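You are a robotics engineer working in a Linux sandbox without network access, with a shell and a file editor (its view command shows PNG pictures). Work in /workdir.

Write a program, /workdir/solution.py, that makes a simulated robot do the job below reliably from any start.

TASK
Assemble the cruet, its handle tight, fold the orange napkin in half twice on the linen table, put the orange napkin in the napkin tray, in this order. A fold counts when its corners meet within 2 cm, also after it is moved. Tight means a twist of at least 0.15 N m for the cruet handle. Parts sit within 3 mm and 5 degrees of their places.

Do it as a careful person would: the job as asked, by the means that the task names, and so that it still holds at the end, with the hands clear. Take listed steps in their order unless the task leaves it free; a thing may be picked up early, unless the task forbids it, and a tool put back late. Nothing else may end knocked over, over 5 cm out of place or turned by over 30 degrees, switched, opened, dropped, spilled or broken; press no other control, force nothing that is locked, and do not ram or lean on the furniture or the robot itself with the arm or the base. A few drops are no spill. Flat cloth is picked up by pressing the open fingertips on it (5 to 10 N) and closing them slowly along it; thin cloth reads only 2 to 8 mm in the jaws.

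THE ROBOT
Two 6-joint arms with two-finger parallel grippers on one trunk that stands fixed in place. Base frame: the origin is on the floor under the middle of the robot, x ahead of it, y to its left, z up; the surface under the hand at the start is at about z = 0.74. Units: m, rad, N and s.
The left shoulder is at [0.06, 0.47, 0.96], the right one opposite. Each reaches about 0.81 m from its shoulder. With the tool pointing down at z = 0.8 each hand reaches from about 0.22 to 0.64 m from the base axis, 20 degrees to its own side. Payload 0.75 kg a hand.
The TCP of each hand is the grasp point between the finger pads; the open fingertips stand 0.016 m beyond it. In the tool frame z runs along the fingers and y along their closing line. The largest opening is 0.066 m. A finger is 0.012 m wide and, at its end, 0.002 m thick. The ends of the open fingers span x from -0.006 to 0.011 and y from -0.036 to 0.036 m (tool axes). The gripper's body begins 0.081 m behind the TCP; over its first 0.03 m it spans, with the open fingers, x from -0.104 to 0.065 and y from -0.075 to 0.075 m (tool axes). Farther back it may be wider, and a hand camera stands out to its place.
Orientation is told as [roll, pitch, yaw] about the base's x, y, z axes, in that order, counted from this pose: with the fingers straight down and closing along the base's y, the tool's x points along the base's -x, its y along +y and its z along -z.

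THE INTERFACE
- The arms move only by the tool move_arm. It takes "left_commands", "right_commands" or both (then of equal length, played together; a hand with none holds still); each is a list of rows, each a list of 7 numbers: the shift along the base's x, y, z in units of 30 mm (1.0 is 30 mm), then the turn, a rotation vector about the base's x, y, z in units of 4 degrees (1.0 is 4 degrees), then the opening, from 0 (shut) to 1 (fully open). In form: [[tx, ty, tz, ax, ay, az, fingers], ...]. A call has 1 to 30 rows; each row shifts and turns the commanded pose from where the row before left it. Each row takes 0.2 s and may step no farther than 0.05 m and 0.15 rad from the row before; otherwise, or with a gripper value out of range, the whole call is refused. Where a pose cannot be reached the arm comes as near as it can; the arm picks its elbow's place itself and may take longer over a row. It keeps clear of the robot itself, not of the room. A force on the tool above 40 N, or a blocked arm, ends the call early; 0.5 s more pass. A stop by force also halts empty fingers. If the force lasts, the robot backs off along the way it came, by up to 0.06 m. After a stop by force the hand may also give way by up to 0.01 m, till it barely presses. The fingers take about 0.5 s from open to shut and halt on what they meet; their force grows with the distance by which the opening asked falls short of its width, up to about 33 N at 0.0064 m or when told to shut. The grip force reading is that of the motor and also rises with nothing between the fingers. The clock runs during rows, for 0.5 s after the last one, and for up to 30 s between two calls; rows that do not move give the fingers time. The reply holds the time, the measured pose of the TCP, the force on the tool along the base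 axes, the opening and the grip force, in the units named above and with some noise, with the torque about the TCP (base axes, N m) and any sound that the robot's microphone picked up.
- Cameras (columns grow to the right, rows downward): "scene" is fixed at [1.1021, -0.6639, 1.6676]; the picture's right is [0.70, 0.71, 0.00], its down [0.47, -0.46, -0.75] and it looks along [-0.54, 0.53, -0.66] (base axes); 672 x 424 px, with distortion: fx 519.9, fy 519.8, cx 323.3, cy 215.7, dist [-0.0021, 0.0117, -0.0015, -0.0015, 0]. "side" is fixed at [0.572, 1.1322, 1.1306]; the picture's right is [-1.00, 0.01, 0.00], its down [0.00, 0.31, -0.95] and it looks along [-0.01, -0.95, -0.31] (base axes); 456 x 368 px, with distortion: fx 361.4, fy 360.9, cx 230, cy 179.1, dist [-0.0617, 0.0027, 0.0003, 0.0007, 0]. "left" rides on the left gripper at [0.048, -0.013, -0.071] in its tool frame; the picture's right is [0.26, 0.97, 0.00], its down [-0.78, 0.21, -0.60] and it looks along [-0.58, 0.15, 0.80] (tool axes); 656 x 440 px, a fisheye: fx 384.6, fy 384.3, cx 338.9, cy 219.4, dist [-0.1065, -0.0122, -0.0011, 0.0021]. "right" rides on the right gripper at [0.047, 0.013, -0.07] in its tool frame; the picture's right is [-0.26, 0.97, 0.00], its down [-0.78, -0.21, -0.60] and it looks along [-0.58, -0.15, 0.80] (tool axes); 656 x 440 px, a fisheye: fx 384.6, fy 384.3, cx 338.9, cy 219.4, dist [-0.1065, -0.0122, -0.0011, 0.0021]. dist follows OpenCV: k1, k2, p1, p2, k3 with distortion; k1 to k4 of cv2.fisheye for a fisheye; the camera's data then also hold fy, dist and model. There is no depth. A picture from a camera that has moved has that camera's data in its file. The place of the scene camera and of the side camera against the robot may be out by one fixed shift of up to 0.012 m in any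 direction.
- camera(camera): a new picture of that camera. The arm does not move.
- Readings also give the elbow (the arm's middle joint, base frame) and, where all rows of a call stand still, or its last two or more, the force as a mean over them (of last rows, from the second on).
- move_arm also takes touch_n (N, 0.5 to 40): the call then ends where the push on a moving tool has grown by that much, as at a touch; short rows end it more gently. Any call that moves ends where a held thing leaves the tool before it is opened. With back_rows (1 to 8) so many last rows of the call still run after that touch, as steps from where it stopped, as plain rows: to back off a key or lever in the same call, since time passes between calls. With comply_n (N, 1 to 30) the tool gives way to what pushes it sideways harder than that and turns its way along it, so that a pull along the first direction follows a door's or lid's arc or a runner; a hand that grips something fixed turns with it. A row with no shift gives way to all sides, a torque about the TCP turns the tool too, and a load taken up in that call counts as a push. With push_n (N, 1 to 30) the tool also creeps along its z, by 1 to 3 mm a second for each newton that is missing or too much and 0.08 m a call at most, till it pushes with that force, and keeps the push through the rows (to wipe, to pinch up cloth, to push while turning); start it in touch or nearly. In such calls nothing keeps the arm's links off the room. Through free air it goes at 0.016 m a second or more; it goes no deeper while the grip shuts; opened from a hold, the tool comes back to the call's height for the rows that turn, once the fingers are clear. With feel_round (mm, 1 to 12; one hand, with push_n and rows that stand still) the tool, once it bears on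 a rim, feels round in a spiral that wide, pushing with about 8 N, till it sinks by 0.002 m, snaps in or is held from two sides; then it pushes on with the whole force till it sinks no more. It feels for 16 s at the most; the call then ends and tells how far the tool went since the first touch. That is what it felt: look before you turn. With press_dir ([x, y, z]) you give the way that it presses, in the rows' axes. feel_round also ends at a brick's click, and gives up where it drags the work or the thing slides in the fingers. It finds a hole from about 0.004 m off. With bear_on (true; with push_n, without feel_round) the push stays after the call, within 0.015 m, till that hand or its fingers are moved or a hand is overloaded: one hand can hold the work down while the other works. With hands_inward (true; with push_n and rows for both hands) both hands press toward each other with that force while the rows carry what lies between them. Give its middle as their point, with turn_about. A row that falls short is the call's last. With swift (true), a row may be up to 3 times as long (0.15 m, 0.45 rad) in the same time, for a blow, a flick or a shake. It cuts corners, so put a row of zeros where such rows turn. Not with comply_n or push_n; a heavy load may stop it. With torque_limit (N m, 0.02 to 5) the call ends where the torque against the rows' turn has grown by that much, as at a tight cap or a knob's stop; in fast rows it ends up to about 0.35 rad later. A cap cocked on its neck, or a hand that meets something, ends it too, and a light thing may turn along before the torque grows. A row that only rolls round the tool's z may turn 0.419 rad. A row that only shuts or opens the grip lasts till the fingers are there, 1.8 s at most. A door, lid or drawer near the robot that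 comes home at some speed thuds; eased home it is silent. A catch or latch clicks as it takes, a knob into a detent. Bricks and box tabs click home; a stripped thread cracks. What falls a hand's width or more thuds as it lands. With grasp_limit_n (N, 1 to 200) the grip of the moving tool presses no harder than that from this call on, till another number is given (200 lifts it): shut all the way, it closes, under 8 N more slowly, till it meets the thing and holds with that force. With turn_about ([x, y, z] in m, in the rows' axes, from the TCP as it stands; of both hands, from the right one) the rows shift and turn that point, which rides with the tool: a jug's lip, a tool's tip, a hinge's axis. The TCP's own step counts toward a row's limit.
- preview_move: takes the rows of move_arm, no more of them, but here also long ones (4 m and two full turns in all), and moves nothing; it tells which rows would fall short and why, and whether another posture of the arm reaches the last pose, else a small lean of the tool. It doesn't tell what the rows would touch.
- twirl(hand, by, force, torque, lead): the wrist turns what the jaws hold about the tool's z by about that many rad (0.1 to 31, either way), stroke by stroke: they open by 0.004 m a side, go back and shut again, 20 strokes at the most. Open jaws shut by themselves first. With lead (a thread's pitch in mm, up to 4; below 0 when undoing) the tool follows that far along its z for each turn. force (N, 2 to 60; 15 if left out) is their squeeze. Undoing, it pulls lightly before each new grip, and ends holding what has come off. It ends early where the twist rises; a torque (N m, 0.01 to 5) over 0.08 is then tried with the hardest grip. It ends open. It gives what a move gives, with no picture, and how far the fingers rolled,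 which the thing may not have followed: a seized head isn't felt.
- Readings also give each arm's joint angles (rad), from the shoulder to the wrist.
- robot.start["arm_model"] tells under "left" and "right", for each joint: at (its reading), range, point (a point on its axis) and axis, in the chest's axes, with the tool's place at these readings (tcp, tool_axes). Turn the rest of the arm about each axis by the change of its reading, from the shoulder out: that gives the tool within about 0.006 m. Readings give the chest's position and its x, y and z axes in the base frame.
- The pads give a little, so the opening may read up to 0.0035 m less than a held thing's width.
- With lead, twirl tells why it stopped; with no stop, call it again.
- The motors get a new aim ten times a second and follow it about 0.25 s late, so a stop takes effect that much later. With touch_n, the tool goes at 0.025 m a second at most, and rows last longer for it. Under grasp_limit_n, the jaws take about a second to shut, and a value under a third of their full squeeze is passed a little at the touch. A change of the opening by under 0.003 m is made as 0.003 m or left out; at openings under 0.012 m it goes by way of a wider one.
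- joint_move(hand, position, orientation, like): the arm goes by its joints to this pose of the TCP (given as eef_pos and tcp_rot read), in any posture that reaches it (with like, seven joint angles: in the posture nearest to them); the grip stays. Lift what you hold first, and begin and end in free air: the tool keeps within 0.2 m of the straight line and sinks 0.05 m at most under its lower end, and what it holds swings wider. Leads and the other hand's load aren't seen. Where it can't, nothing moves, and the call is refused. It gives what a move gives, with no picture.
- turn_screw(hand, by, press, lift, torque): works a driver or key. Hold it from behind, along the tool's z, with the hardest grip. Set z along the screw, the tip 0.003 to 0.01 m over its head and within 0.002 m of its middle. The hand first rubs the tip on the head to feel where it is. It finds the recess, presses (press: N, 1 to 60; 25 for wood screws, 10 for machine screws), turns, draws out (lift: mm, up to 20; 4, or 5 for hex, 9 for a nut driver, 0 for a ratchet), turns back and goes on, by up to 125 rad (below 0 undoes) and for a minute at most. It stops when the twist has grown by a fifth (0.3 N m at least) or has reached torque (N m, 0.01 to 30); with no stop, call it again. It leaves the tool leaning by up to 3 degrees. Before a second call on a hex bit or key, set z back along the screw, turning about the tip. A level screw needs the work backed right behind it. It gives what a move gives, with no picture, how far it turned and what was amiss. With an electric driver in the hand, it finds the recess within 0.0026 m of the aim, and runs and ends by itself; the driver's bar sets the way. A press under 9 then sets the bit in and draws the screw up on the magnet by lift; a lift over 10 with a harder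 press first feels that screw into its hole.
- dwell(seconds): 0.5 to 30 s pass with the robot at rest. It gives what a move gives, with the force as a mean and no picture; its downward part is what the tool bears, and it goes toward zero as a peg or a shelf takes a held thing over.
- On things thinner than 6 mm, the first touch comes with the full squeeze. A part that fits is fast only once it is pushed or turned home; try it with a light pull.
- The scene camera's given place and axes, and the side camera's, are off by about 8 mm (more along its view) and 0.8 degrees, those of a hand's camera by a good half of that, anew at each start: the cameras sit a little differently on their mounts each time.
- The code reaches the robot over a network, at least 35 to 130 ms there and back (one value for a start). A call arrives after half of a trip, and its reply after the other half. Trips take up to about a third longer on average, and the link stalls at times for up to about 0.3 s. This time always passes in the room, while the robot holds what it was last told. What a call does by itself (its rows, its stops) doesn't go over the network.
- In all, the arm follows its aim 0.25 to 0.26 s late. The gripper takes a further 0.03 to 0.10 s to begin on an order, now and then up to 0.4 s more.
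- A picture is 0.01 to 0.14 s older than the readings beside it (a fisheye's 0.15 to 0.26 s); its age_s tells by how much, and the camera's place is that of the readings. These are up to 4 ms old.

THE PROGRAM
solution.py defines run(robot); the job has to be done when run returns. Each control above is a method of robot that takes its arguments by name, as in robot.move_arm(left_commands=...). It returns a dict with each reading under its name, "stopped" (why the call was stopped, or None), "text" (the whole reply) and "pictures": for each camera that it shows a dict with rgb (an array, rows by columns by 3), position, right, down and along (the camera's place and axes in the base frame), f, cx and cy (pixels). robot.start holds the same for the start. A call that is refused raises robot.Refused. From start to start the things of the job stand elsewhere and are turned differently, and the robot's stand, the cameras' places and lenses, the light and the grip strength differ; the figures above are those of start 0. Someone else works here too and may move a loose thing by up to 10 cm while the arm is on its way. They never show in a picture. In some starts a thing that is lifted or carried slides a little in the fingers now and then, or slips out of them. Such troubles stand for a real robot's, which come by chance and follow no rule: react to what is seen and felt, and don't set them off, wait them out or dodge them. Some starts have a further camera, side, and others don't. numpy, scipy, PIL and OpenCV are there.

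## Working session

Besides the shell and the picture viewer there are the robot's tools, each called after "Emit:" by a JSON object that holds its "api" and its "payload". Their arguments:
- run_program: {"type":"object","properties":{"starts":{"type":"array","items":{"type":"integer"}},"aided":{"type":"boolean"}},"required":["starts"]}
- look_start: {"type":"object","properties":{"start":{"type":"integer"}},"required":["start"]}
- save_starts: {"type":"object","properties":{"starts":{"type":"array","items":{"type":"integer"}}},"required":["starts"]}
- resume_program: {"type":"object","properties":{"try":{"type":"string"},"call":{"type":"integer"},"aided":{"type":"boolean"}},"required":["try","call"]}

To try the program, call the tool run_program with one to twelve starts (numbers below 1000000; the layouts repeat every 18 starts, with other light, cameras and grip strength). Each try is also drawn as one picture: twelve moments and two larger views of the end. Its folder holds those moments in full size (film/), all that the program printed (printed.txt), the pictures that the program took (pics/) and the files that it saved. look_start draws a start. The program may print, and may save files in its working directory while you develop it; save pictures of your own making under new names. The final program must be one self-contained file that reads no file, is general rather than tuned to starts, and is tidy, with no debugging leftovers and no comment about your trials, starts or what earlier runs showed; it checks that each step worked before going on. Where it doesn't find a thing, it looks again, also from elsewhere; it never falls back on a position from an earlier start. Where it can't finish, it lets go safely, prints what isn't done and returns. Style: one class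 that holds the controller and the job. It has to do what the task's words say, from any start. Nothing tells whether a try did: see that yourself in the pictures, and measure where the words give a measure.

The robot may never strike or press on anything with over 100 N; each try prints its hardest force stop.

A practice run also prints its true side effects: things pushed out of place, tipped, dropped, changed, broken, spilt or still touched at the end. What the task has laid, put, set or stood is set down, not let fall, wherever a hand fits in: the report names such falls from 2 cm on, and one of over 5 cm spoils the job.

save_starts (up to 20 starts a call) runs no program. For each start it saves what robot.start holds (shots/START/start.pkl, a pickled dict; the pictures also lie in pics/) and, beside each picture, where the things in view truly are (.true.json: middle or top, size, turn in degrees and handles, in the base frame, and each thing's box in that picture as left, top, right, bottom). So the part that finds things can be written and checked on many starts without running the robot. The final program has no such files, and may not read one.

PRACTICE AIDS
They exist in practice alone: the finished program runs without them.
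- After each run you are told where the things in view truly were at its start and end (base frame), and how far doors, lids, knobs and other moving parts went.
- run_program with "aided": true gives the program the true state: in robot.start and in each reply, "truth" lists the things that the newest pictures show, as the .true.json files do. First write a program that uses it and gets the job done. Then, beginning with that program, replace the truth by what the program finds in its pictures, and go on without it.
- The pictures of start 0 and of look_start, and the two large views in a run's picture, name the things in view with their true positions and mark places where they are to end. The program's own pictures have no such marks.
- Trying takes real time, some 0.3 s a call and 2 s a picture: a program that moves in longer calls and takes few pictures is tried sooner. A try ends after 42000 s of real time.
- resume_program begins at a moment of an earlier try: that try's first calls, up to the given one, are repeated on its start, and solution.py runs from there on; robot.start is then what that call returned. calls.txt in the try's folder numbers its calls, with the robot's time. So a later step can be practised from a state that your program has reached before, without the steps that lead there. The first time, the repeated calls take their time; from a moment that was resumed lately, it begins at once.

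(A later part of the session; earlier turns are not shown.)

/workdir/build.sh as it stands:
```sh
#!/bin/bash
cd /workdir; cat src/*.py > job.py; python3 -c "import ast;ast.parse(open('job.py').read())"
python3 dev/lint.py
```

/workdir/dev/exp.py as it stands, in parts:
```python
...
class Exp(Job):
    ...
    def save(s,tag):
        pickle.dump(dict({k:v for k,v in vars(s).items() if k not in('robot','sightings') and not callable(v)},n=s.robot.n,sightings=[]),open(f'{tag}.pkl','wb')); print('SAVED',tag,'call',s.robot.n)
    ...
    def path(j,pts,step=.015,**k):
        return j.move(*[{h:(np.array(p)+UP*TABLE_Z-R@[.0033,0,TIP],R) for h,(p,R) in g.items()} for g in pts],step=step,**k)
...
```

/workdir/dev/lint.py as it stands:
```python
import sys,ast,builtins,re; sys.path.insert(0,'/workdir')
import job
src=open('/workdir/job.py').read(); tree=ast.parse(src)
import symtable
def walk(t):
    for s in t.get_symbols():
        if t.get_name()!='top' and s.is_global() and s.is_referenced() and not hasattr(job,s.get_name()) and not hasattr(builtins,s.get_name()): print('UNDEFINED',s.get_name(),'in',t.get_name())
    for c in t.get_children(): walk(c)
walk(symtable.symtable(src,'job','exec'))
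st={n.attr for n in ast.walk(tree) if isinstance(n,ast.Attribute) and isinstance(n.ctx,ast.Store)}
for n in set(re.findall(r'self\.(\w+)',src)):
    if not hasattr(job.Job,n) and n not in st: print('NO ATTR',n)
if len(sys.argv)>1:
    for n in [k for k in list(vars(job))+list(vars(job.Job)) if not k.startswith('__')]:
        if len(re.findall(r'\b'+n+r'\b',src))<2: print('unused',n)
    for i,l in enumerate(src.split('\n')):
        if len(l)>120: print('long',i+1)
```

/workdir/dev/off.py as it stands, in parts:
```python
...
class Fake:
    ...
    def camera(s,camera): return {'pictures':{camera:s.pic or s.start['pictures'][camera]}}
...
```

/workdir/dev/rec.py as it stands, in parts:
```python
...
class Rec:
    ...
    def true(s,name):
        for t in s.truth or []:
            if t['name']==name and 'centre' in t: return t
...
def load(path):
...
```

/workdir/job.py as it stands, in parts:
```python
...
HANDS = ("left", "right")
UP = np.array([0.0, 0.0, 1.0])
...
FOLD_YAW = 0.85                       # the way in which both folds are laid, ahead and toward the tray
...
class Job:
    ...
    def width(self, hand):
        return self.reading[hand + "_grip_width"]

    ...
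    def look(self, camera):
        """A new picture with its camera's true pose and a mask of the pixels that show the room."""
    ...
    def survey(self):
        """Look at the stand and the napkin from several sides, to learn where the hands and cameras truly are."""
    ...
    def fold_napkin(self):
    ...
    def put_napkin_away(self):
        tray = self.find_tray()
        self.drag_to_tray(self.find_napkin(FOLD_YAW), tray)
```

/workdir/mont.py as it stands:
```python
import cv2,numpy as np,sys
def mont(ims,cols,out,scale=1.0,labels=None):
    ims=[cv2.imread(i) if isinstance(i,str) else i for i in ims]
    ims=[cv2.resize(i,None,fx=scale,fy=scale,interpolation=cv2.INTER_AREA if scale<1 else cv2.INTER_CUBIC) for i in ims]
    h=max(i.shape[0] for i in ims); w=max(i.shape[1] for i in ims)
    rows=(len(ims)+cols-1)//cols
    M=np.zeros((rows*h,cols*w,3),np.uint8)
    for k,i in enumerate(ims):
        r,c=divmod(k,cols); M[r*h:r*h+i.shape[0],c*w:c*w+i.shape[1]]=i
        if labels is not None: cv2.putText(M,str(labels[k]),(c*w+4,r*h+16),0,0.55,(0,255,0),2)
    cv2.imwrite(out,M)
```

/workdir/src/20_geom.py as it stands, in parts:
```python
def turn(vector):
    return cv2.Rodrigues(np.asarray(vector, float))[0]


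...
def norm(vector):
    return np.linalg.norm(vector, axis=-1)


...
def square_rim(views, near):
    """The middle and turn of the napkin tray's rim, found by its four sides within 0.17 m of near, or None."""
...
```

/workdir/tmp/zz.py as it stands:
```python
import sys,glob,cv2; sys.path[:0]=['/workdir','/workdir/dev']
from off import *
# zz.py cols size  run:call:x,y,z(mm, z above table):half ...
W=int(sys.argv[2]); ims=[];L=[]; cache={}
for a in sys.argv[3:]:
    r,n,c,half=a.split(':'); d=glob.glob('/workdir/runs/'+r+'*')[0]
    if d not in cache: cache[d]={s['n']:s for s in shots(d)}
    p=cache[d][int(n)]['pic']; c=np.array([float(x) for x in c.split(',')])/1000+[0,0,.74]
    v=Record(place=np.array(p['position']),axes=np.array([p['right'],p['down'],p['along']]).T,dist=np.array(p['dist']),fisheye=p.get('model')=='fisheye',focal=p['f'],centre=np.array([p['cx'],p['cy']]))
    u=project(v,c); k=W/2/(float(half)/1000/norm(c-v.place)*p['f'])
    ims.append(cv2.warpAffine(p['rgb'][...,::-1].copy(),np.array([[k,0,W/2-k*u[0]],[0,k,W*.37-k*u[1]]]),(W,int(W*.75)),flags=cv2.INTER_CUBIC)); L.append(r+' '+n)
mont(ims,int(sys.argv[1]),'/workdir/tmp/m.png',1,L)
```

```bash
cd /workdir && sed -n '/^def cloth_votes/,$p' src/20_geom.py; grep -n "^def " src/20_geom.py | cut -c1-110; cat dev/exp.py dev/tr.py dev/off.py
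```

```text
def cloth_votes(view, grid):
    """For each point of a grid: 1 where the view shows orange cloth, -1 where it shows wood, else 0."""
    pixels = project(view, grid)
    rgb = sample(cv2.GaussianBlur(view.rgb, (0, 0), 0.8), pixels)
    hue, saturation, value = np.moveaxis(cv2.cvtColor(rgb / 255, cv2.COLOR_RGB2HSV), -1, 0)
    hue = (hue + 60) % 360 - 60
    exposure = rgb[..., 0] / max(222.0, np.percentile(view.rgb[..., 0], 99.5))
    limit = np.interp(exposure, [0.3, 0.55, 0.9, 0.96, 1.0], [20, 22.5, 27, 29.5, 35])
    cloth = (hue > 3) & (hue < limit) & (saturation > 0.42) & (value > 0.2)
    wood = (hue >= limit) & (hue < 70) & (value > 0.2)
    return (cloth.astype(np.float32) - wood) * (sample(view.free, pixels) > 0.99)


def largest_patch(mask):
    """The largest connected patch of a mask, with its holes filled."""
    mask = cv2.morphologyEx(mask.astype(np.uint8), cv2.MORPH_CLOSE, np.ones((3, 3)))
    mask = cv2.morphologyEx(mask, cv2.MORPH_OPEN, np.ones((3, 3)))
    contours = cv2.findContours(mask, cv2.RETR_EXTERNAL, cv2.CHAIN_APPROX_NONE)[0]
    patch = np.zeros_like(mask)
    if contours:
        cv2.drawContours(patch, [max(contours, key=cv2.contourArea)], 0, 1, -1)
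    return patch


def cloth_corner(view, near, inward, radius):
    """The cloth's corner within radius of near, where two edges leave in about the two inward directions, or None."""
    grid = level_grid(near, radius + 0.06, 0.001)
    patch = largest_patch(cloth_votes(view, grid) > 0)
    open_view = cv2.erode(sample(view.free, project(view, grid)), np.ones((7, 7)), borderValue=0) > 0.99
    rim = grid[(cv2.morphologyEx(patch, cv2.MORPH_GRADIENT, np.ones((3, 3))) > 0) & open_view][:, :2]
    close = rim[norm(rim - near[:2]) < radius]
    if len(close) < 20:
        return None
    ways = np.array(inward)[:, :2]
    corner = close[(close @ ways.sum(0)).argmin()]
    for band in (0.35, 0.15, 0.1):
        normals, levels = [], []
        for index, way in enumerate(ways):
            along, across = (rim - corner) @ way, (rim - corner) @ [-way[1], way[0]]
            edge = rim[(along > 0.004) & (along < 0.06) & (np.abs(across) < 0.002 + band * along)]
            if len(edge) < 12:
                return None
            if np.ptp(edge @ way) > 0.025:
                line = np.linalg.svd(edge - edge.mean(0), full_matrices=False)[2][0]
                ways[index] = line * np.sign(line @ way)
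            normals.append(np.array([-way[1], way[0]]))
            levels.append(normals[-1] @ edge.mean(0))
        if abs(ways[0] @ ways[1]) > 0.5:
            return None
        corner = np.linalg.solve(normals, levels)
    return at_height(corner, near[2])


def inward_ways(corners, index):
    return unit(corners[[index - 1, (index + 1) % 4]] - corners[index])


def cloth_outline(views, facing):
    """The cloth's points, area, turn and corners (near left, near right, far right, far left), or None."""
    grid = level_grid(np.array([0.5, 0.05, CLOTH_Z]), 0.45, 0.002)
    votes = sum(cloth_votes(view, grid) / norm(grid - view.place) ** 3 for view in views)
    points = grid[largest_patch(votes > 0) > 0]
    if len(points) < 2000:
        return None
    yaw = nearest_quarter(np.radians(cv2.minAreaRect(np.float32(points[:, :2] * 1000))[2]), facing)
    diagonals = np.array([[-1, 1, 0], [-1, -1, 0], [1, -1, 0], [1, 1, 0]]) @ turn(UP * yaw).T
    return Record(points=points, area=len(points) * 0.002 ** 2, yaw=yaw, corners=points[(points @ diagonals.T).argmax(0)],
                  size=np.ptp(points @ turn(UP * yaw), axis=0)[:2])


def nearest_quarter(yaw, facing):
    """Of a square's four directions, the one nearest to facing."""
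    return facing + (yaw - facing + np.pi / 4) % (np.pi / 2) - np.pi / 4


def square_rim(views, near):
    """The middle and turn of the napkin tray's rim, found by its four sides within 0.17 m of near, or None."""
    step, best = 0.002, NO_MATCH
    half = round(RIM / 2 / step)
    for yaw in np.radians(np.arange(45, 135, 2)):
        grid = level_grid(np.zeros(3), RIM / 2 + 0.17, step) @ turn(UP * yaw).T + near
        pixels = [project(view, grid) for view in views]
        lights = [np.log(sample(view.image, at).sum(-1) + 30) for view, at in zip(views, pixels)]
        shown = [sample(view.free, at) > 0.99 for view, at in zip(views, pixels)]
        sides = []
        for axis, window in enumerate(((2 * half - 20, 3), (3, 2 * half - 20))):
            edges = sum(np.minimum(np.abs(np.gradient(light, axis=axis)) / 0.04, 1) * seen
                        for light, seen in zip(lights, shown)) / np.maximum(sum(shown), 1)
            sides += [np.roll(cv2.blur(edges, window), shift, axis) for shift in (-half, half)]
        merits = (np.prod(sides, 0).clip(0) ** 0.25)[half:-half, half:-half]
        if merits.max() > best.merit:
            best = Record(merit=merits.max(), yaw=yaw, middle=grid[half:-half, half:-half].reshape(-1, 3)[merits.argmax()])
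    return best if best.merit > 0.3 else None


1:def turn(vector):
5:def turn_vector(matrix):
9:def norm(vector):
13:def unit(vector):
17:def at_height(point, z):
21:def heading(vector):
25:def bearing(yaw):
29:def pointing_down(yaw, lean=0.0):
34:def viewpoint(target, height, yaw, back):
39:def forward(chain, angles):
50:def overreach(chain, pose, stretch):
57:def inverse(chain, pose, angles):
70:def with_errors(chain, errors):
79:def joint_lead(chain, angles, senses):
91:def between(start, end, count):
97:def project(view, points):
113:def sample(image, pixels):
119:def level_grid(centre, half, step):
125:def unhidden(points, eye, solids):
139:def outline(shape, eye):
157:def edge_normals(view, points, tangents):
163:def find_edges(image, pixels, normals, reach, weights=None):
181:def fit_shape(view, shape, pose, spread, slack, others=(), prior=None):
219:def circle_score(view, grid, radius, width):
234:def peaks(score, count):
241:def coloured(rgb, colour):
254:def cloth_votes(view, grid):
267:def largest_patch(mask):
278:def cloth_corner(view, near, inward, radius):
307:def inward_ways(corners, index):
311:def cloth_outline(views, facing):
324:def nearest_quarter(yaw, facing):
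329:def square_rim(views, near):
"""dev helpers for experiments"""
import sys; sys.path[:0]=['/workdir/dev','/workdir']
from rec import Rec
import pickle,glob
from job import *
np.set_printoptions(precision=3,suppress=True,linewidth=200)
def leaning(hand,p,closing,lean):
    """closing: yaw of closing line (0 = along y); lean about the closing line, + = fingers point along +x of that yaw"""
    return turn(UP*closing)@turn([0,-lean,0])@FINGERS_DOWN
class Exp(Job):
    def __init__(s,robot,state=None):
        sys.stdout=open('out.txt','w',buffering=1)
        if state and robot.start['t']>0:
            s.robot=Rec(robot); d=pickle.load(open(glob.glob('/workdir/runs/'+state+'.pkl')[0],'rb')); s.robot.n=d.pop('n'); vars(s).update(d)
        else: super().__init__(Rec(robot))
    def save(s,tag):
        pickle.dump(dict({k:v for k,v in vars(s).items() if k not in('robot','sightings') and not callable(v)},n=s.robot.n,sightings=[]),open(f'{tag}.pkl','wb')); print('SAVED',tag,'call',s.robot.n)
    def calibrate_arms(s):
        r=super().calibrate_arms(); print('calib',r,*[np.degrees(a.read.rest-a.true.rest).round(1) for a in s.arms.values()],[(v.camera[0],len(n)) for v,n,_ in s.sightings]); return r
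    def sh(s,l,hands=HANDS):
        r=s.reading
        print(f'[{s.robot.n}]',l,'t',r['t'],r['stopped'] or '',*[f"{h[0].upper()} {s.pose(h)[0]} F{r[h+'_wrist_force']} w{r[h+'_grip_width']} g{r[h+'_grasp_force']}" for h in hands],
              *[x for x in r['text'].split('\n') if not x.startswith(('left_','right_','chest','t:','left joints allow','right joints allow','stopped'))])
    def pics(s,*cams):
        for c in cams: s.robot.camera(camera=c)
    def nap(s,l=''):
        s.robot.camera(camera='scene'); t=s.robot.true('orange napkin')
        print('   napkin',l,(np.array(t['own_corners'])*1000-[0,0,740]).round().astype(int).tolist(),{k:v for k,v in t.items() if k not in('name','box','corners','own_corners','centre')})
        return np.array(t['own_corners'])
    def pinch0(j,goals,w=.04,n=7):
        H=list(goals)
        def at(z): return {h:(at_height(p,TABLE_Z+z)-R[:,2]*TIP,R) for h,(p,R) in goals.items()}
        for h in H: j.arms[h].opening=w
        j.move(at(.12),at(.04)); j.move(at(.006),step=.008)
        j.stay(H,8,push_n=n); j.sh('push',H); j.pics(*H)
        rows=[[0]*6+[x/OPENING] for x in np.linspace(w,0,8)]+[[0]*7]*2
        j.reading=j.robot.move_arm(push_n=n,**{h+'_commands':rows for h in H})
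        for h in H: j.arms[h].opening=0; j.arms[h].aim=j.read_pose(h)
        j.sh('shut',H); j.pics(*H)
    def tips(j,goals,step=.015):
        j.move({h:(np.array(p)+UP*TABLE_Z-R@[.0033,0,TIP],R) for h,(p,R) in goals.items()},step=step)
    def pinch1(j,goals,w=.044,n=7,shift=None,k=5):
        H=list(goals)
        for h in H: j.arms[h].opening=w
        j.tips({h:(at_height(p,.06),R) for h,(p,R) in goals.items()},.035); j.tips({h:(at_height(p,.005),R) for h,(p,R) in goals.items()},.01)
        j.stay(H,6,push_n=n); j.sh('push',H); j.pics(*H)
        rows={h+'_commands':[[*((shift or {}).get(h,np.zeros(3))/k/.03),0,0,0,x/OPENING] for x in np.linspace(w,0,k+1)[1:]]+[[0]*7]*2 for h in H}
        j.reading=j.robot.move_arm(push_n=n,**rows)
        for h in H: j.arms[h].opening=0; j.arms[h].aim=j.read_pose(h)
        j.sh('shut',H); j.pics(*H)
    def path(j,pts,step=.015,**k):
        return j.move(*[{h:(np.array(p)+UP*TABLE_Z-R@[.0033,0,TIP],R) for h,(p,R) in g.items()} for g in pts],step=step,**k)
    def tip(j,h):
        p,R=j.pose(h); return p+R@[.0033,0,TIP]-UP*TABLE_Z
    def spin(j,c,r=.1,a0=0,a1=np.pi/2,c1=None):
        c1=c if c1 is None else c1
        def at(a,z):
            g={}
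            for h in HANDS:
                p=c+(c1-c)*(a-a0)/(a1-a0)+SIDE[h]*r*bearing(a+np.pi/2); d=p-[.06,.47*SIDE[h],0]
                g[h]=(p+UP*z,pointing_down(heading(d),np.arcsin(max(.15,(norm(d)-.56)/.216))))
            return g
        for h in HANDS: j.arms[h].opening=.012
        j.path([at(a0,.06)],.03); j.path([at(a0,.006)],.01); j.stay(HANDS,6,push_n=4); j.sh('push'); z={h:j.tip(h)[2] for h in HANDS}
        for k in range(2):
            A=a0+(a1-a0)*(k+np.arange(1,7)/6)/2
            j.path([{h:(p+UP*z[h],R) for h,(p,R) in at(a,0).items()} for a in A],.008,push_n=4); j.sh('spin'); j.nap()
        j.path([at(a1,.08)],.02); j.pics('left','right'); j.nap()
"""Exp with a trace of the job's steps (out.txt) and of true movements of things"""
from exp import *
import job,traceback,time
FULL=dict(column='cruet column',handle='cruet handle',mustard='mustard pot',oregano='oregano pot',pepper='pepper pot',salt='salt pot',stand='cruet stand')
def mm(v): return '('+' '.join(f'{x*1000:.1f}' for x in v)+')'
def short(x):
    if isinstance(x,(bool,np.bool_,str,int)) or x is None: return str(x)[:70]
    if isinstance(x,(float,np.floating)): return f'{x:.3f}'
    if isinstance(x,np.ndarray) and x.shape==(3,): return mm(x)
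    if isinstance(x,Record) and hasattr(x,'support'): return f'fit{mm(x.place)} s{x.support:.2f} n{x.count} c{getattr(x,"colour",0):.2f}'
    return ''
class Trace(Exp):
    last={}; depth=0
    def rel(s,n):
        a,b=s.robot.true(FULL[n]),s.robot.true(FULL['stand'])
        if not(a and b): return ''
        f=lambda t:at_height(t['centre'],t['foot_top_z'][0])
        return f"true{mm(f(a)-f(b)-turn(UP*np.radians(b['yaw']+90))@PARTS[n].seat)} tilt{a['tilt']}"
    def watch(s):
        for t in s.robot.truth or []:
            if 'centre' in t:
                c=np.array(t['centre']); o=s.last.get(t['name'])
                if o is None or norm(c-o[0])>.012 or abs(t.get('tilt',0)-o[1])>4:
                    if o is not None and (t['name'] not in s.busy or abs(t.get('tilt',0)-o[1])>4): print(f'  !! [{s.robot.n}]',t['name'],mm(o[0]),'->',mm(c),t.get('yaw'),'tilt',t.get('tilt'))
                    s.last[t['name']]=c,t.get('tilt',0)
    busy=()
    def play(s,*a,**k):
        r=super().play(*a,**k)
        extra=[x for x in s.reading['text'].split('\n') if not x.startswith(('left_','right_','chest','t:','left joints allow','right joints allow','stop'))]
        if r or extra: print(f'  ** [{s.robot.n}]',(r or '')[:110],*extra)
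        s.watch(); return r
    def look(s,c):
        v=super().look(c); s.watch(); return v
    def search_part(s,*a):
        s.lastfit=super().search_part(*a); return s.lastfit
def traced(name,extra=None,save=False):
    def f(s,*a,**k):
        n0=s.robot.n
        if save: s.save(f'{name}{n0}')
        if name=='insert': s.busy=(FULL[a[0]],)
        r=getattr(super(Trace,s),name)(*a,**k)
        if name=='sits': s.busy=()
        print(f'[{n0}-{s.robot.n}]',name,*filter(None,map(short,a)),'->',short(r),extra(s,*a) if extra else ''); return r
    setattr(Trace,name,f)
traced('pick',lambda s,n:f'w{s.width("right")} {short(s.lastfit)}'); traced('insert',lambda s,n:mm(s.held_pose()[0]-s.seat(n))); traced('put_back'); traced('wiggle'); traced('take_stock')
traced('sight_held',lambda s,v,n:f'held{mm(s.held[0])} pitch{np.degrees(s.held[1][0,2]):.1f} seen{mm(s.held_pose()[0]-s.seat(n))} {s.rel(n)}')
traced('sits',lambda s,n:f'seen{mm(s.places[n]-s.seat(n))} {s.rel(n)}')
traced('twist'); traced('tighten',lambda s:(s.look('right') and 0,s.rel('handle'),[(t['centre'],t['yaw']) for t in map(s.robot.true,('cruet handle','cruet stand')) if t]),save=True)
traced('fit_part',save=True)
"""offline: Job fed from recorded pictures"""
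import sys; sys.path[:0]=['/workdir/dev','/workdir']
from rec import *; from mont import *; from job import *; import job, json, time
np.set_printoptions(precision=1,suppress=True,linewidth=200,sign=' ',floatmode='fixed')
FULL=dict(column='cruet column',handle='cruet handle',mustard='mustard pot',oregano='oregano pot',pepper='pepper pot',salt='salt pot',stand='cruet stand')
class Fake:
    def __init__(s,start): s.start=start; s.pic=None
    def camera(s,camera): return {'pictures':{camera:s.pic or s.start['pictures'][camera]}}
def feed(j,s): j.robot.pic=s['pic']; j.reading=s['read']
def tru(truth,name):
    for t in truth:
        if t['name']==FULL.get(name,name) and 'centre' in t: return t
def foot(truth,name):
    t=tru(truth,name); return at_height(t['centre'],t['foot_top_z'][0])
def overlay(view,items,k=1):
    im=cv2.resize(view.rgb[...,::-1].astype(np.uint8),None,fx=k,fy=k,interpolation=cv2.INTER_CUBIC)
    for shape,place,axes in items:
        P=outline(shape,(view.place-place)@axes)[0]
        for u in project(view,place+P@axes.T): cv2.circle(im,tuple(np.round(((u+.5)*k-.5)*8).astype(int)),5,(255,255,0),-1,cv2.LINE_AA,3)
    return im
```

```bash
cd /workdir && cat dev/rec.py; sed -n '/^class N3/,$p' dev/n3.py | head -30; sed -n '1,14p' dev/n2.py; ls shots | tr '\n' ' '; cat > tmp/t_rim.py <<'E'
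import sys; sys.path[:0]=['/workdir/dev']
from off import *
import pickle
for n in sys.argv[1:]:
    st=pickle.load(open(f'shots/{n}/start.pkl','rb')); j=Job(Fake(st))
    t=[x for x in json.load(open(glob.glob(f'shots/{n}/pics/*scene.true.json')[0])) if x['name']=='napkin tray'] if 0 else None
    t0=time.time(); out=[]
    for cams in (('scene',),('scene','left')):
        r=square_rim([j.look(c) for c in cams],np.array([.45,.3,RIM_Z]))
        out.append(r and f'{r.merit:.2f} {np.degrees(r.yaw):.0f} {r.middle*1000}')
    print(n,*out,f'{time.time()-t0:.1f}s')
E
python3 tmp/t_rim.py 0 1 2 3 4 5 11
```

```text
"""dev-only recorder around robot"""
import pickle, time, numpy as np
class Rec:
    def __init__(s,robot):
        s._r=robot; s.start=robot.start; s.Refused=robot.Refused; s.f=open('log.pkl','wb'); s.n=0
        s.truth=robot.start.get('truth'); s._d(('start',{},robot.start))
    def _d(s,x):
        pickle.dump(x,s.f); s.f.flush()
    def note(s,k,v=None): s._d(('note',{'k':k},v))
    def true(s,name):
        for t in s.truth or []:
            if t['name']==name and 'centre' in t: return t
    def __getattr__(s,name):
        fn=getattr(s._r,name)
        def call(**kw):
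            r=fn(**kw); s.n+=1
            if r.get('truth'): s.truth=r['truth']
            q={k:v for k,v in r.items() if k!='arm_model'}; q['n']=s.n
            if q.get('pictures'):
                import cv2
                q['pictures']={c:dict(p,rgb=cv2.imencode('.png',p['rgb'])[1]) for c,p in q['pictures'].items()}
            s._d((name,kw,q)); return r
        return call
def load(path):
    import cv2,glob,os
    if isinstance(path,int): path=glob.glob(f'/workdir/runs/{path:03d}_*')[0]
    out=[]
    with open(os.path.join(path,'log.pkl'),'rb') as f:
        while True:
            try: x=pickle.load(f)
            except Exception: break
            if x[0]!='note':
                for p in (x[2].get('pictures') or {}).values():
                    if p['rgb'].ndim<3: p['rgb']=cv2.imdecode(p['rgb'],1)
            out.append(x)
    return out
def shots(path,cam=None):
    """(picture, last readings, truth, call number, camera)"""
    last=None; out=[]
    for name,kw,r in load(path):
        if name=='note': continue
        if 't' in r and 'right_eef_pos' in r: last=r
        for c,p in (r.get('pictures') or {}).items():
            if cam is None or c==cam: out.append(dict(pic=p,read=last,truth=r.get('truth'),n=r.get('n',0),cam=c))
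    return out
class N3(N2):
    def T(j):
        j.robot.camera(camera='scene'); t=j.robot.true('orange napkin'); return np.array(t['own_corners'])-UP*.74,t['top_z']-.74
    def rel(j,l,pairs):
        C,top=j.T(); M=turn(UP*j.g.yaw)
        print(f'[{j.robot.n}]',l,*[f'{a}-{b}'+i((C[a]-C[b])@M) for a,b in pairs],'top',i(top)); return C
    def take(j,B,yaw):
        assert j.pinch(B); f=bearing(yaw); mid=(j.tips('left')+j.tips('right'))/2; M=turn(UP*yaw)
        e=(B['left'].corner+B['right'].corner)/2
        j.g=Record(yaw=yaw,edge=e,tools={h:M.T@j.pose(h)[1] for h in HANDS},spots={h:(j.tips(h)-e)@M*[1,1,0] for h in HANDS},width=norm(B['left'].corner-B['right'].corner))
    def hold(j,s,z,wide=0,roll=0,pitch=0):
        g=j.g; M=turn(UP*g.yaw)
        return {h:j.tips_at(h,at_height(g.edge+M@(g.spots[h]+[s,SIDE[h]*wide,0]),TABLE_Z+z),M@turn([-SIDE[h]*roll,-pitch,0])@g.tools[h],M[:,1]) for h in HANDS}
    def hang(j,edge,yaw,s,z):
        up=[j.hold(0,.04),j.hold(.01,.15),j.hold(.03,z)]; j.g.edge,j.g.yaw=np.array([*edge,0]),yaw
        j.move(up[0],step=.012); j.move(*up[1:],j.hold(s,z),step=.02,rest=4)
    def where(j,l,ks):
        C,_=j.T(); print(f'[{j.robot.n}]',l,*[f'{k}'+i((C[k]-j.g.edge*[1,1,0])@turn(UP*j.g.yaw)) for k in ks],'w',i([j.width(h)*10 for h in HANDS])); return C*[1,1,0]
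    def first(j,inset=.015,depth=BITE):
        j.stand_back(); n=j.find_napkin(); f=bearing(n.yaw); v=np.cross(UP,f)
        j.take({h:Record(corner=n.corners[k],inward=-SIDE[h]*v,along=f,inset=inset,depth=depth,tool=pointing_down(n.yaw)) for k,h in enumerate(HANDS)},n.yaw)
        j.hang((.385,-.08),np.radians(47),-.055,.365); j.where('hang',(3,2))
        j.move(*[j.hold(s,z) for s,z in((-.04,.33),(.01,.275),(.13,.175))],step=.012); C=j.where('laid',(3,2))
        j.g.edge,j.g.yaw=(C[2]+C[3])/2,heading(C[3]-C[2])-np.pi/2
        j.move(j.hold(.1,.14),j.hold(.05,.1),step=.015); j.save('over')
    def drop(j,z,pairs,s=.004,**k):
        j.move(j.hold(s,z,**k),step=.012); j.pics(*HANDS); j.rel(f'down {z} {k}',pairs)
        j.set_opening(HANDS,.06); j.move(j.hold(s,.08),step=.02); j.pics(*HANDS); j.rel('free',pairs)
    def spot(j,a,b,z):
        """tips a from the near edge and b from the side edges"""
"""napkin experiments on top of the vision pinch"""
from tr import *
import os
del Exp.tips
def variant():
    n=int(open('/workdir/tmp/variant').read()); open('/workdir/tmp/variant','w').write(str(n+1)); return n
def i(v): return str(np.round(np.array(v)*1e3).astype(int).tolist()).replace(', ',',')
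class N2(Trace):
    def __init__(j,robot,state=None):
        super().__init__(robot,state)
        for h in HANDS: j.arms[h].ranges=np.array([[-3.054,3.054],[-1.815,1.2217],[.035,3.107],[-3.054,3.054],[-1.83,2.199],[-3.054,3.054]])
    def C(j,l=''):
        j.robot.camera(camera='scene'); t=j.robot.true('orange napkin'); C=np.array(t['own_corners'])
        print(f'[{j.robot.n}]',l,i(C-UP*.74),'gaps 03,12,01,32,02,13',i([norm(C[a]-C[b]) for a,b in((0,3),(1,2),(0,1),(3,2),(0,2),(1,3))]),'top',i(t['top_z']-.74),t['lies_open'],'w',i([j.width(h)*10 for h in HANDS]))
0 1 10 11 12 13 14 15 16 17 2 3 4 5 6 7 8 9 0 0.71 91 [ 451.2  291.0  770.0] 0.66 91 [ 453.2  291.1  770.0] 1.0s
1 0.81 91 [ 482.9  303.6  770.0] 0.62 91 [ 444.9  302.9  770.0] 1.0s
2 0.96 89 [ 431.4  321.3  770.0] 0.85 89 [ 431.4  321.3  770.0] 1.0s
3 0.77 89 [ 455.0  298.9  770.0] 0.80 91 [ 451.0  299.0  770.0] 1.1s
4 0.86 89 [ 459.9  348.8  770.0] 0.77 89 [ 461.9  348.8  770.0] 1.1s
5 0.85 91 [ 427.0  300.6  770.0] 0.72 89 [ 457.0  300.9  770.0] 1.1s
11 0.96 91 [ 490.7  317.7  770.0] 0.88 91 [ 490.7  317.7  770.0] 1.0s
```

```bash
cd /workdir && cat > dev/n4.py <<'E'
"""tracing on top of the napkin pipeline"""
from tr import *
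import os
del Exp.tips
def variant():
    n=int(open('/workdir/tmp/variant').read()); open('/workdir/tmp/variant','w').write(str(n+1)); return n
def i(v): return str(np.round(np.array(v)*1e3).astype(int).tolist()).replace(', ',',')
class N4(Trace):
    stage=0; busy=('orange napkin',)
    def __init__(j,robot,state=None):
        super().__init__(robot,state)
        for h in HANDS: j.arms[h].ranges=np.array([[-3.054,3.054],[-1.815,1.2217],[.035,3.107],[-3.054,3.054],[-1.83,2.199],[-3.054,3.054]])
    def watch(j):
        j.busy=tuple(set(j.busy)|{'orange napkin'}); super().watch()
    def T(j,new=True):
        if new: j.robot.camera(camera='scene')
        t=j.robot.true('orange napkin')
        return (np.array(t['own_corners'])-UP*.74,t['top_z']-.74) if t else (np.zeros((4,3)),0)
    def W(j): return 'w'+i([j.width(h)*10 for h in HANDS])
    def state(j,l,new=True):
        C,top=j.T(new); pairs=((0,3),(1,2)) if j.stage<2 else ((0,3),(1,2),(3,2),(0,1),(0,2),(3,1)); M=turn(UP*FOLD_YAW)
        print(f'[{j.robot.n}] ##',l,*[f'{a}-{b}'+i((C[a]-C[b])@M) for a,b in pairs[:3]],'gaps',i([norm(C[a]-C[b]) for a,b in pairs]),'top',i(top))
    def find_napkin(j,*a,**k):
        n=super().find_napkin(*a,**k); C=j.T(False)[0]
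        print(f'[{j.robot.n}] found',i(n.corners[:,:2]),'size',i(n.size),'yaw',round(np.degrees(n.yaw)),'fill',round(n.area/n.size.prod(),2),'err',i([norm((C-c)[:,:2]).min() for c in n.corners])); return n
    def find_tray(j):
        t=super().find_tray(); T=j.robot.true('napkin tray'); print(f'[{j.robot.n}] tray',round(t.merit,2),i(t.middle),round(np.degrees(t.yaw)),T and (i(T['centre']),T['yaw'])); return t
    def pinch(j,bites):
        C=j.T(False)[0]
        super().pinch(bites)
        print(f'[{j.robot.n}] pinch',*[h[0]+' '.join(f'{k}'+i([(c-b.edge)@b.inward,(c-b.edge)@b.along]) for k,c in enumerate(C) if norm((c-b.edge)[:2])<.04) for h,b in bites.items()],j.W())
    def take_hem(j,*a):
        j.save(f'take{j.robot.n}'); r=super().take_hem(*a); print(f'[{j.robot.n}] take_hem',bool(r),j.W()); return r
    def aim_hem(j,hem,*a):
        old=hem.corner; super().aim_hem(hem,*a); C=j.T(False)[0]; M=turn(UP*hem.yaw)
        print(f'[{j.robot.n}] aim moved',i((hem.corner-old)@M[:,:2]),round(np.degrees(hem.yaw),1),'L',i(hem.length),*[f'{k}'+i((C[k]-hem.corner*[1,1,0])@M) for k in range(4)],j.W())
    def lay_folded(j,*a):
        j.save(f'lay{j.robot.n}'); r=super().lay_folded(*a); j.stage+=1; j.state(f'fold{j.stage}'); j.save(f'fold{j.stage}'); return r
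    def drag_to_tray(j,*a):
        r=super().drag_to_tray(*a); j.state('tray'); T=j.robot.true('napkin tray'); t=j.robot.true('orange napkin')
        if T and t: print('   in tray',i(np.array(t['centre'])-T['centre']),t['size'],t['yaw'],'tray',i(T['centre']),T['yaw'])
        return r
E
cat > solution.py <<'E'
import sys; sys.path[:0]=['/workdir/dev']
from n4 import *
def run(robot):
    j=N4(robot); j.survey(); j.save('survey'); j.fold_napkin(); j.put_napkin_away()
E
cat tmp/o.sh; ./build.sh && python3 -c "import solution"
```

```text
#!/bin/bash
cd /workdir; for r in "$@"; do echo "== $r"; cat runs/${r}*/out.txt | sed 's/np.float64//g;s/F\[[^]]*\] //g;s/\.0\b//g' | grep -v "!!.*napkin" | sed "s/{.top_z.: //;s/.lies_open.: //;s/ hand out of reach, approached as far as the arm can//" | cut -c1-170; done
```

Emit:
{"api": "run_program", "payload": {"starts": [0], "aided": true}}

```text
start 0: the program crashed; ended at 162 s after 112 calls; force stops 0; side effects: none; picture: runs/071_start0/film.png
truly, at the start (base frame, m): salt pot middle [0.355, -0.272, 0.775], turned -90.0 degrees; pepper pot middle [0.355, -0.342, 0.775], turned -90.0 degrees; oregano pot middle [0.433, -0.45, 0.775], turned -90.0 degrees; mustard pot middle [0.352, -0.418, 0.775], turned -90.0 degrees; cruet column middle [0.5, -0.45, 0.771], turned -90.0 degrees; cruet handle middle [0.55, -0.42, 0.764], turned -90.0 degrees; orange napkin middle [0.452, 0.001, 0.741], its own corners [[0.273, 0.178, 0.741], [0.278, -0.178, 0.741], [0.629, -0.172, 0.741], [0.625, 0.174, 0.741]], 98% lying open; linen table top [0.545, -0.02, 0.74], turned -90.0 degrees; napkin tray top [0.445, 0.32, 0.745], turned -90.0 degrees; cruet tray middle [0.445, -0.36, 0.746], turned -90.0 degrees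; cruet stand middle [0.489, -0.324, 0.783], turned -90.0 degrees; napkin tray middle [0.445, 0.32, 0.755], turned -90.0 degrees
truly, at the end (base frame, m): salt pot middle [0.355, -0.272, 0.775], turned -90.0 degrees; pepper pot middle [0.355, -0.342, 0.775], turned -90.0 degrees; oregano pot middle [0.433, -0.45, 0.775], turned -90.0 degrees; mustard pot middle [0.352, -0.418, 0.775], turned -90.0 degrees; cruet column middle [0.5, -0.45, 0.771], turned -90.0 degrees; cruet handle middle [0.55, -0.42, 0.764], turned -90.0 degrees; orange napkin middle [0.442, 0.339, 0.754], its own corners [[0.456, 0.347, 0.749], [0.417, 0.23, 0.746], [0.554, 0.267, 0.746], [0.544, 0.275, 0.747]], 23% lying open; linen table top [0.545, -0.02, 0.74], turned -90.0 degrees; napkin tray top [0.445, 0.32, 0.745], turned -90.0 degrees; napkin tray middle [0.445, 0.32, 0.755], turned -90.0 degrees; cruet tray middle [0.445, -0.36, 0.746], turned -90.0 degrees; cruet stand middle [0.489, -0.324, 0.783], turned -90.0 degrees
Traceback (most recent call last):
  File "solution.py", line 4, in run
    j=N4(robot); j.survey(); j.save('survey'); j.fold_napkin(); j.put_napkin_away()
                                                                ~~~~~~~~~~~~~~~~~^^
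  File "/workdir/job.py", line 1280, in put_napkin_away
    self.drag_to_tray(self.find_napkin(FOLD_YAW), tray)
    ~~~~~~~~~~~~~~~~~^^^^^^^^^^^^^^^^^^^^^^^^^^^^^^^^^^
  File "/workdir/dev/n4.py", line 41, in drag_to_tray
    if T and t: print('   in tray',i(np.array(t['centre'])-T['centre']),t['size'],t['yaw'],'tray',i(T['centre']),T['yaw'])
                                                                        ~^^^^^^^^
KeyError: 'size'
```

```bash
cd /workdir && cat runs/071*/out.txt | cut -c1-220
```

```text
calib 1.0 [ 0.3 -0.4  0.2 -2.3  1.4  1. ] [ 0.8 -0.1  0.1 -2.   1.  -0.7] [('s', 4), ('l', 3), ('r', 4), ('l', 2), ('r', 4), ('l', 3), ('r', 5), ('l', 1), ('r', 3), ('l', 2), ('r', 2), ('l', 3), ('r', 1)]
SAVED survey call 25
[29] found [[270,176],[276,-178],[624,-174],[620,174]] size [364,354] yaw 0 fill 0.97 err [4,2,5,5]
[33] found [[268,174],[276,-178],[624,-172],[620,174]] size [365,354] yaw 0 fill 0.96 err [6,2,5,5]
SAVED take33 call 33
[45] pinch l0[4,-1] r1[4,0] w[77,19]
[48] take_hem True w[18,19]
SAVED lay48 call 48
  !! [51] bread plate (1050.0 -45.0 824.0) -> (1050.0 -45.0 809.0) 0.0 tilt 0
[54] aim moved [-21,5] 48.7 L 354 0[149,341,151] 1[145,-4,135] 2[1,-3,1] 3[5,348,1] w[16,18]
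[57] aim moved [1,0] 48.7 L 354 0[59,346,73] 1[53,3,51] 2[1,-2,1] 3[4,348,1] w[16,18]
[61] ## fold1 0-3[51,6,0] 1-2[40,2,1] gaps [51,40] top 16
SAVED fold1 call 61
[65] found [[362,142],[262,22],[524,-210],[628,-88]] size [399,166] yaw -42 fill 0.89 err [104,2,1,121]
SAVED take65 call 65
[75] pinch l r3[3,3] w[48,98]
[78] take_hem True w[26,98]
SAVED lay78 call 78
[84] aim moved [0,0] 48.7 L 161 0[183,93,102] 1[44,96,1] 2[-14,16,1] 3[126,2,132] w[26,22]
[87] aim moved [-16,20] 48.7 L 161 0[142,78,32] 1[60,76,1] 2[2,-3,1] 3[74,-19,53] w[26,22]
[91] ## fold2 0-3[76,76,9] 1-2[58,80,-1] 3-2[24,6,1] gaps [108,98,25,44,129,81] top 40
SAVED fold2 call 91
[94] tray 0.72 [439,321,770] 91 ('[445,320,755]', -90.0)
[98] found [[248,-2],[372,-150],[496,-34],[342,82]] size [183,200] yaw 44 fill 0.9 err [122,8,112,114]
[106] pinch l w[32,598]
[112] ## tray 0-3[-4,114,2] 1-2[-118,79,0] 3-2[-1,13,1] gaps [114,142,13,123,127,135] top 52
```

```bash
cd /workdir && cat tmp/pick.py; grep -n camera runs/071*/calls.txt | awk '{print $1,$2,$3,$4,$5}' | sed -n '14,60p' | tr '\n' ';' | cut -c1-1500
```

```text
import sys,glob,cv2,os; sys.path[:0]=['/workdir','/workdir/dev']
from mont import mont; from rec import *
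# usage: pick.py cols scale run:call,call ...
ims=[]; L=[]
for a in sys.argv[3:]:
    r,cs=a.split(':'); d=glob.glob('/workdir/runs/'+r+'*')[0]; S={s['n']:s for s in shots(d)}
    for c in cs.split(','): s=S[int(c)]; ims.append(cv2.resize(s['pic']['rgb'][...,::-1].copy(),(656,440))); L.append(f"{r} {c} {s['cam']}")
mont(ims,int(sys.argv[1]),'/workdir/tmp/m.png',float(sys.argv[2]),L)
21:21 21.2 s camera ;22:22 21.4 s camera ;24:24 24.0 s camera ;25:25 24.2 s camera ;27:27 27.8 s camera ;28:28 27.9 s camera ;29:29 28.1 s camera ;31:31 29.3 s camera ;32:32 29.4 s camera ;33:33 29.6 s camera ;35:35 32.7 s camera ;36:36 32.8 s camera ;47:47 50.4 s camera ;48:48 50.5 s camera ;53:53 66.9 s camera ;54:54 67.1 s camera ;56:56 69.8 s camera ;57:57 70.0 s camera ;61:61 74.6 s camera ;63:63 78.3 s camera ;64:64 78.5 s camera ;65:65 78.6 s camera ;67:67 83.1 s camera ;68:68 83.2 s camera ;77:77 98.0 s camera ;78:78 98.1 s camera ;83:83 115.7 s camera ;84:84 115.9 s camera ;86:86 118.7 s camera ;87:87 118.8 s camera ;91:91 123.8 s camera ;93:93 126.6 s camera ;94:94 126.8 s camera ;96:96 131.5 s camera ;97:97 131.6 s camera ;98:98 131.7 s camera ;112:112 162.2 s camera ;
```

View /workdir/runs/071_start0/film.png

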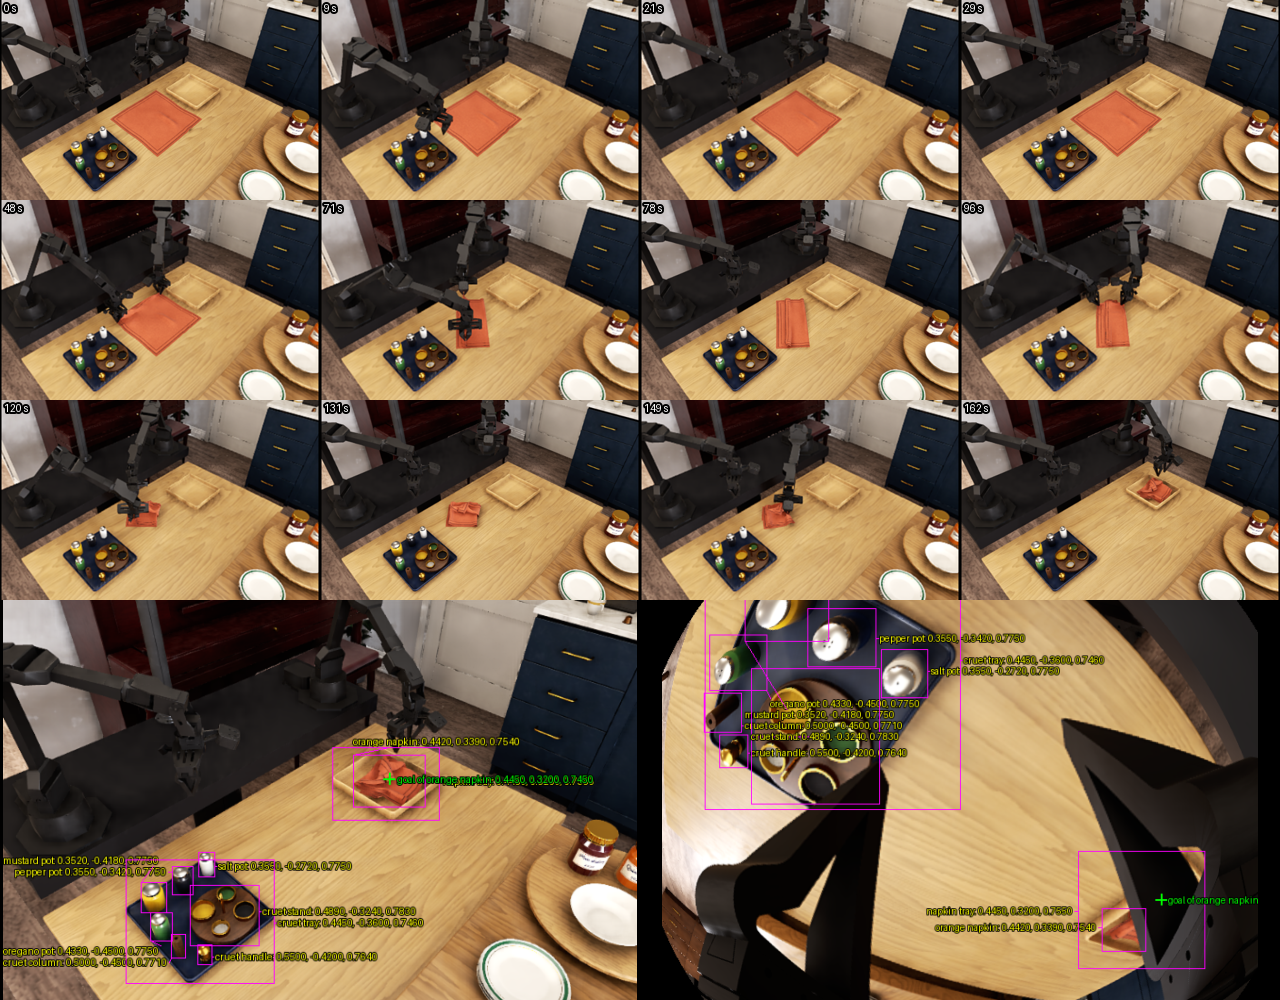

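```bash
cd /workdir && sed -n '/def firstx/,/def [a-z]*(j/p' dev/n3.py | cut -c1-260; python3 tmp/pick.py 3 0.62 071:47,53,54,56,57,61
```

```text
    def firstx(j,inset=.011,depth=BITE):
        j.stand_back(); n=j.find_napkin(); f=bearing(n.yaw); v=np.cross(UP,f)
        j.take({h:Record(corner=n.corners[k],inward=f,along=-SIDE[h]*v,inset=inset,depth=depth,tool=pointing_down(heading(-SIDE[h]*v))) for k,h in enumerate(HANDS)},n.yaw)
        j.hang((.385,-.08),np.radians(47),-.045,.35); j.where('hang',(3,2))
        j.move(*[j.hold(s-.038,z) for s,z in((0,.325),(.06,.285),(.11,.255),(.18,.175))],step=.012); C=j.where('laid',(3,2))
        j.g.edge,j.g.yaw=(C[2]+C[3])/2,heading(C[3]-C[2])-np.pi/2
        j.move(j.hold(.08,.135),j.hold(.04,.095),step=.015); j.save('over')
P2=((0,2),(3,2),(1,2))
```

View /workdir/tmp/m.png

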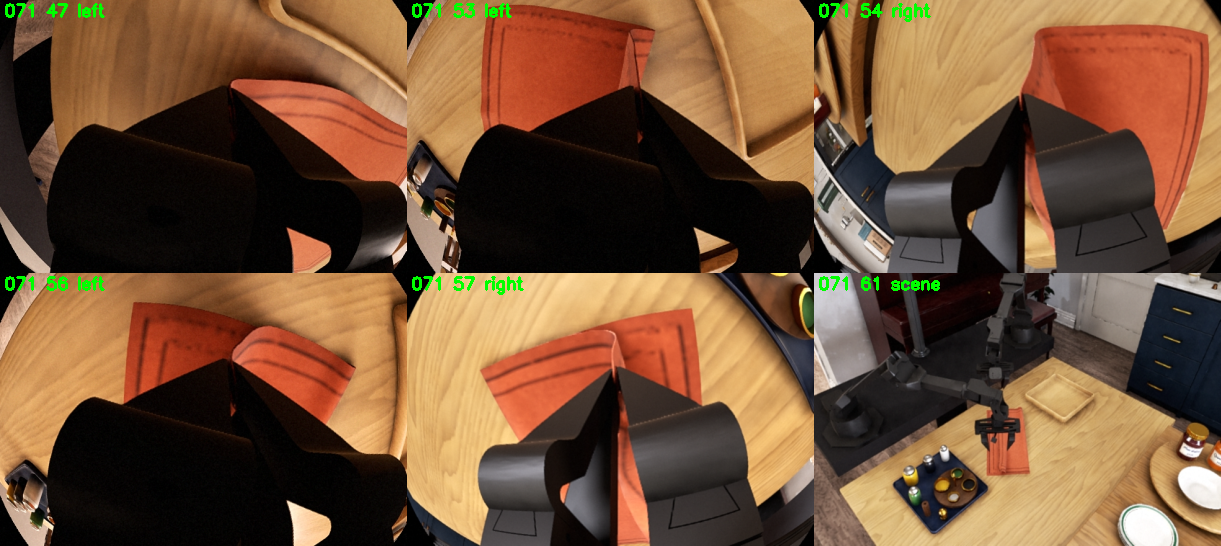

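```bash
cd /workdir && python3 tmp/zz.py 4 320 071:64:310,70,0:90 071:65:540,-170,0:90 071:63:540,-170,0:90 071:63:310,70,0:90 071:67:330,110,0:70 071:68:290,50,0:70 071:77:330,110,20:70 071:78:290,50,20:70; cat runs/065*/out.txt | cut -c1-150 | head -24
```

```text
  pinch True l seen[-1,2] shut[13,37] w0.0064 F13.91 g5.1 r seen[-2,-4] shut[15,38] w0.0069 F12.78 g7.3
  !! [40] orange napkin (452.0 1.0 741.0) -> (381.0 -84.0 934.0) None tilt None
[41] hang 3[-11,177,28] 2[7,-176,21] w [18,18]
  !! [42] orange napkin (381.0 -84.0 934.0) -> (472.0 16.0 796.0) None tilt None
  !! [42] bread plate (1050.0 -45.0 824.0) -> (1050.0 -45.0 809.0) 0.0 tilt 0
[43] laid 3[6,183,1] 2[11,-166,1] w [18,18]
  !! [44] orange napkin (472.0 16.0 796.0) -> (444.0 -6.0 759.0) None tilt None
SAVED over call 44
[46] hover 3[0,176,1] 2[0,-175,1] w [18,16]
  !! [47] orange napkin (444.0 -6.0 759.0) -> (436.0 -15.0 747.0) None tilt None
[50] down 0.04 {} 0-3[29,-9,43] 1-2[31,8,40] top 57
[55] free 0-3[3,-6,1] 1-2[3,0,10] top 21
SAVED fold1 call 55
  pinch True l seen[11,-8] shut[11,42] w0.0077 F10.58 g3.7 r seen[-2,1] shut[15,33] w0.0098 F-2.55 g31.9
  !! [72] orange napkin (436.0 -15.0 747.0) -> (234.0 -38.0 929.0) None tilt None
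[74] hang 0[-78,-78,369] 3[-113,102,239] 1[-63,-49,18] 2[-34,5,1] w [24,96]
SAVED hang call 75
  !! [76] orange napkin (234.0 -38.0 929.0) -> (396.0 -5.0 794.0) None tilt None
[77] laid 1[-24,-61,13] 2[-61,23,1] w [24,96]
  !! [79] orange napkin (396.0 -5.0 794.0) -> (342.0 5.0 753.0) None tilt None
[80] hover 1[21,-122,13] 2[-19,-37,1] w [24,96]
SAVED over call 80
[84] down 0.04 {} 0-2[40,-42,58] 3-2[132,94,9] 1-2[39,-86,12] top 67
[89] free 0-2[-15,-26,4] 3-2[133,94,9] 1-2[39,-86,12] top 35
```

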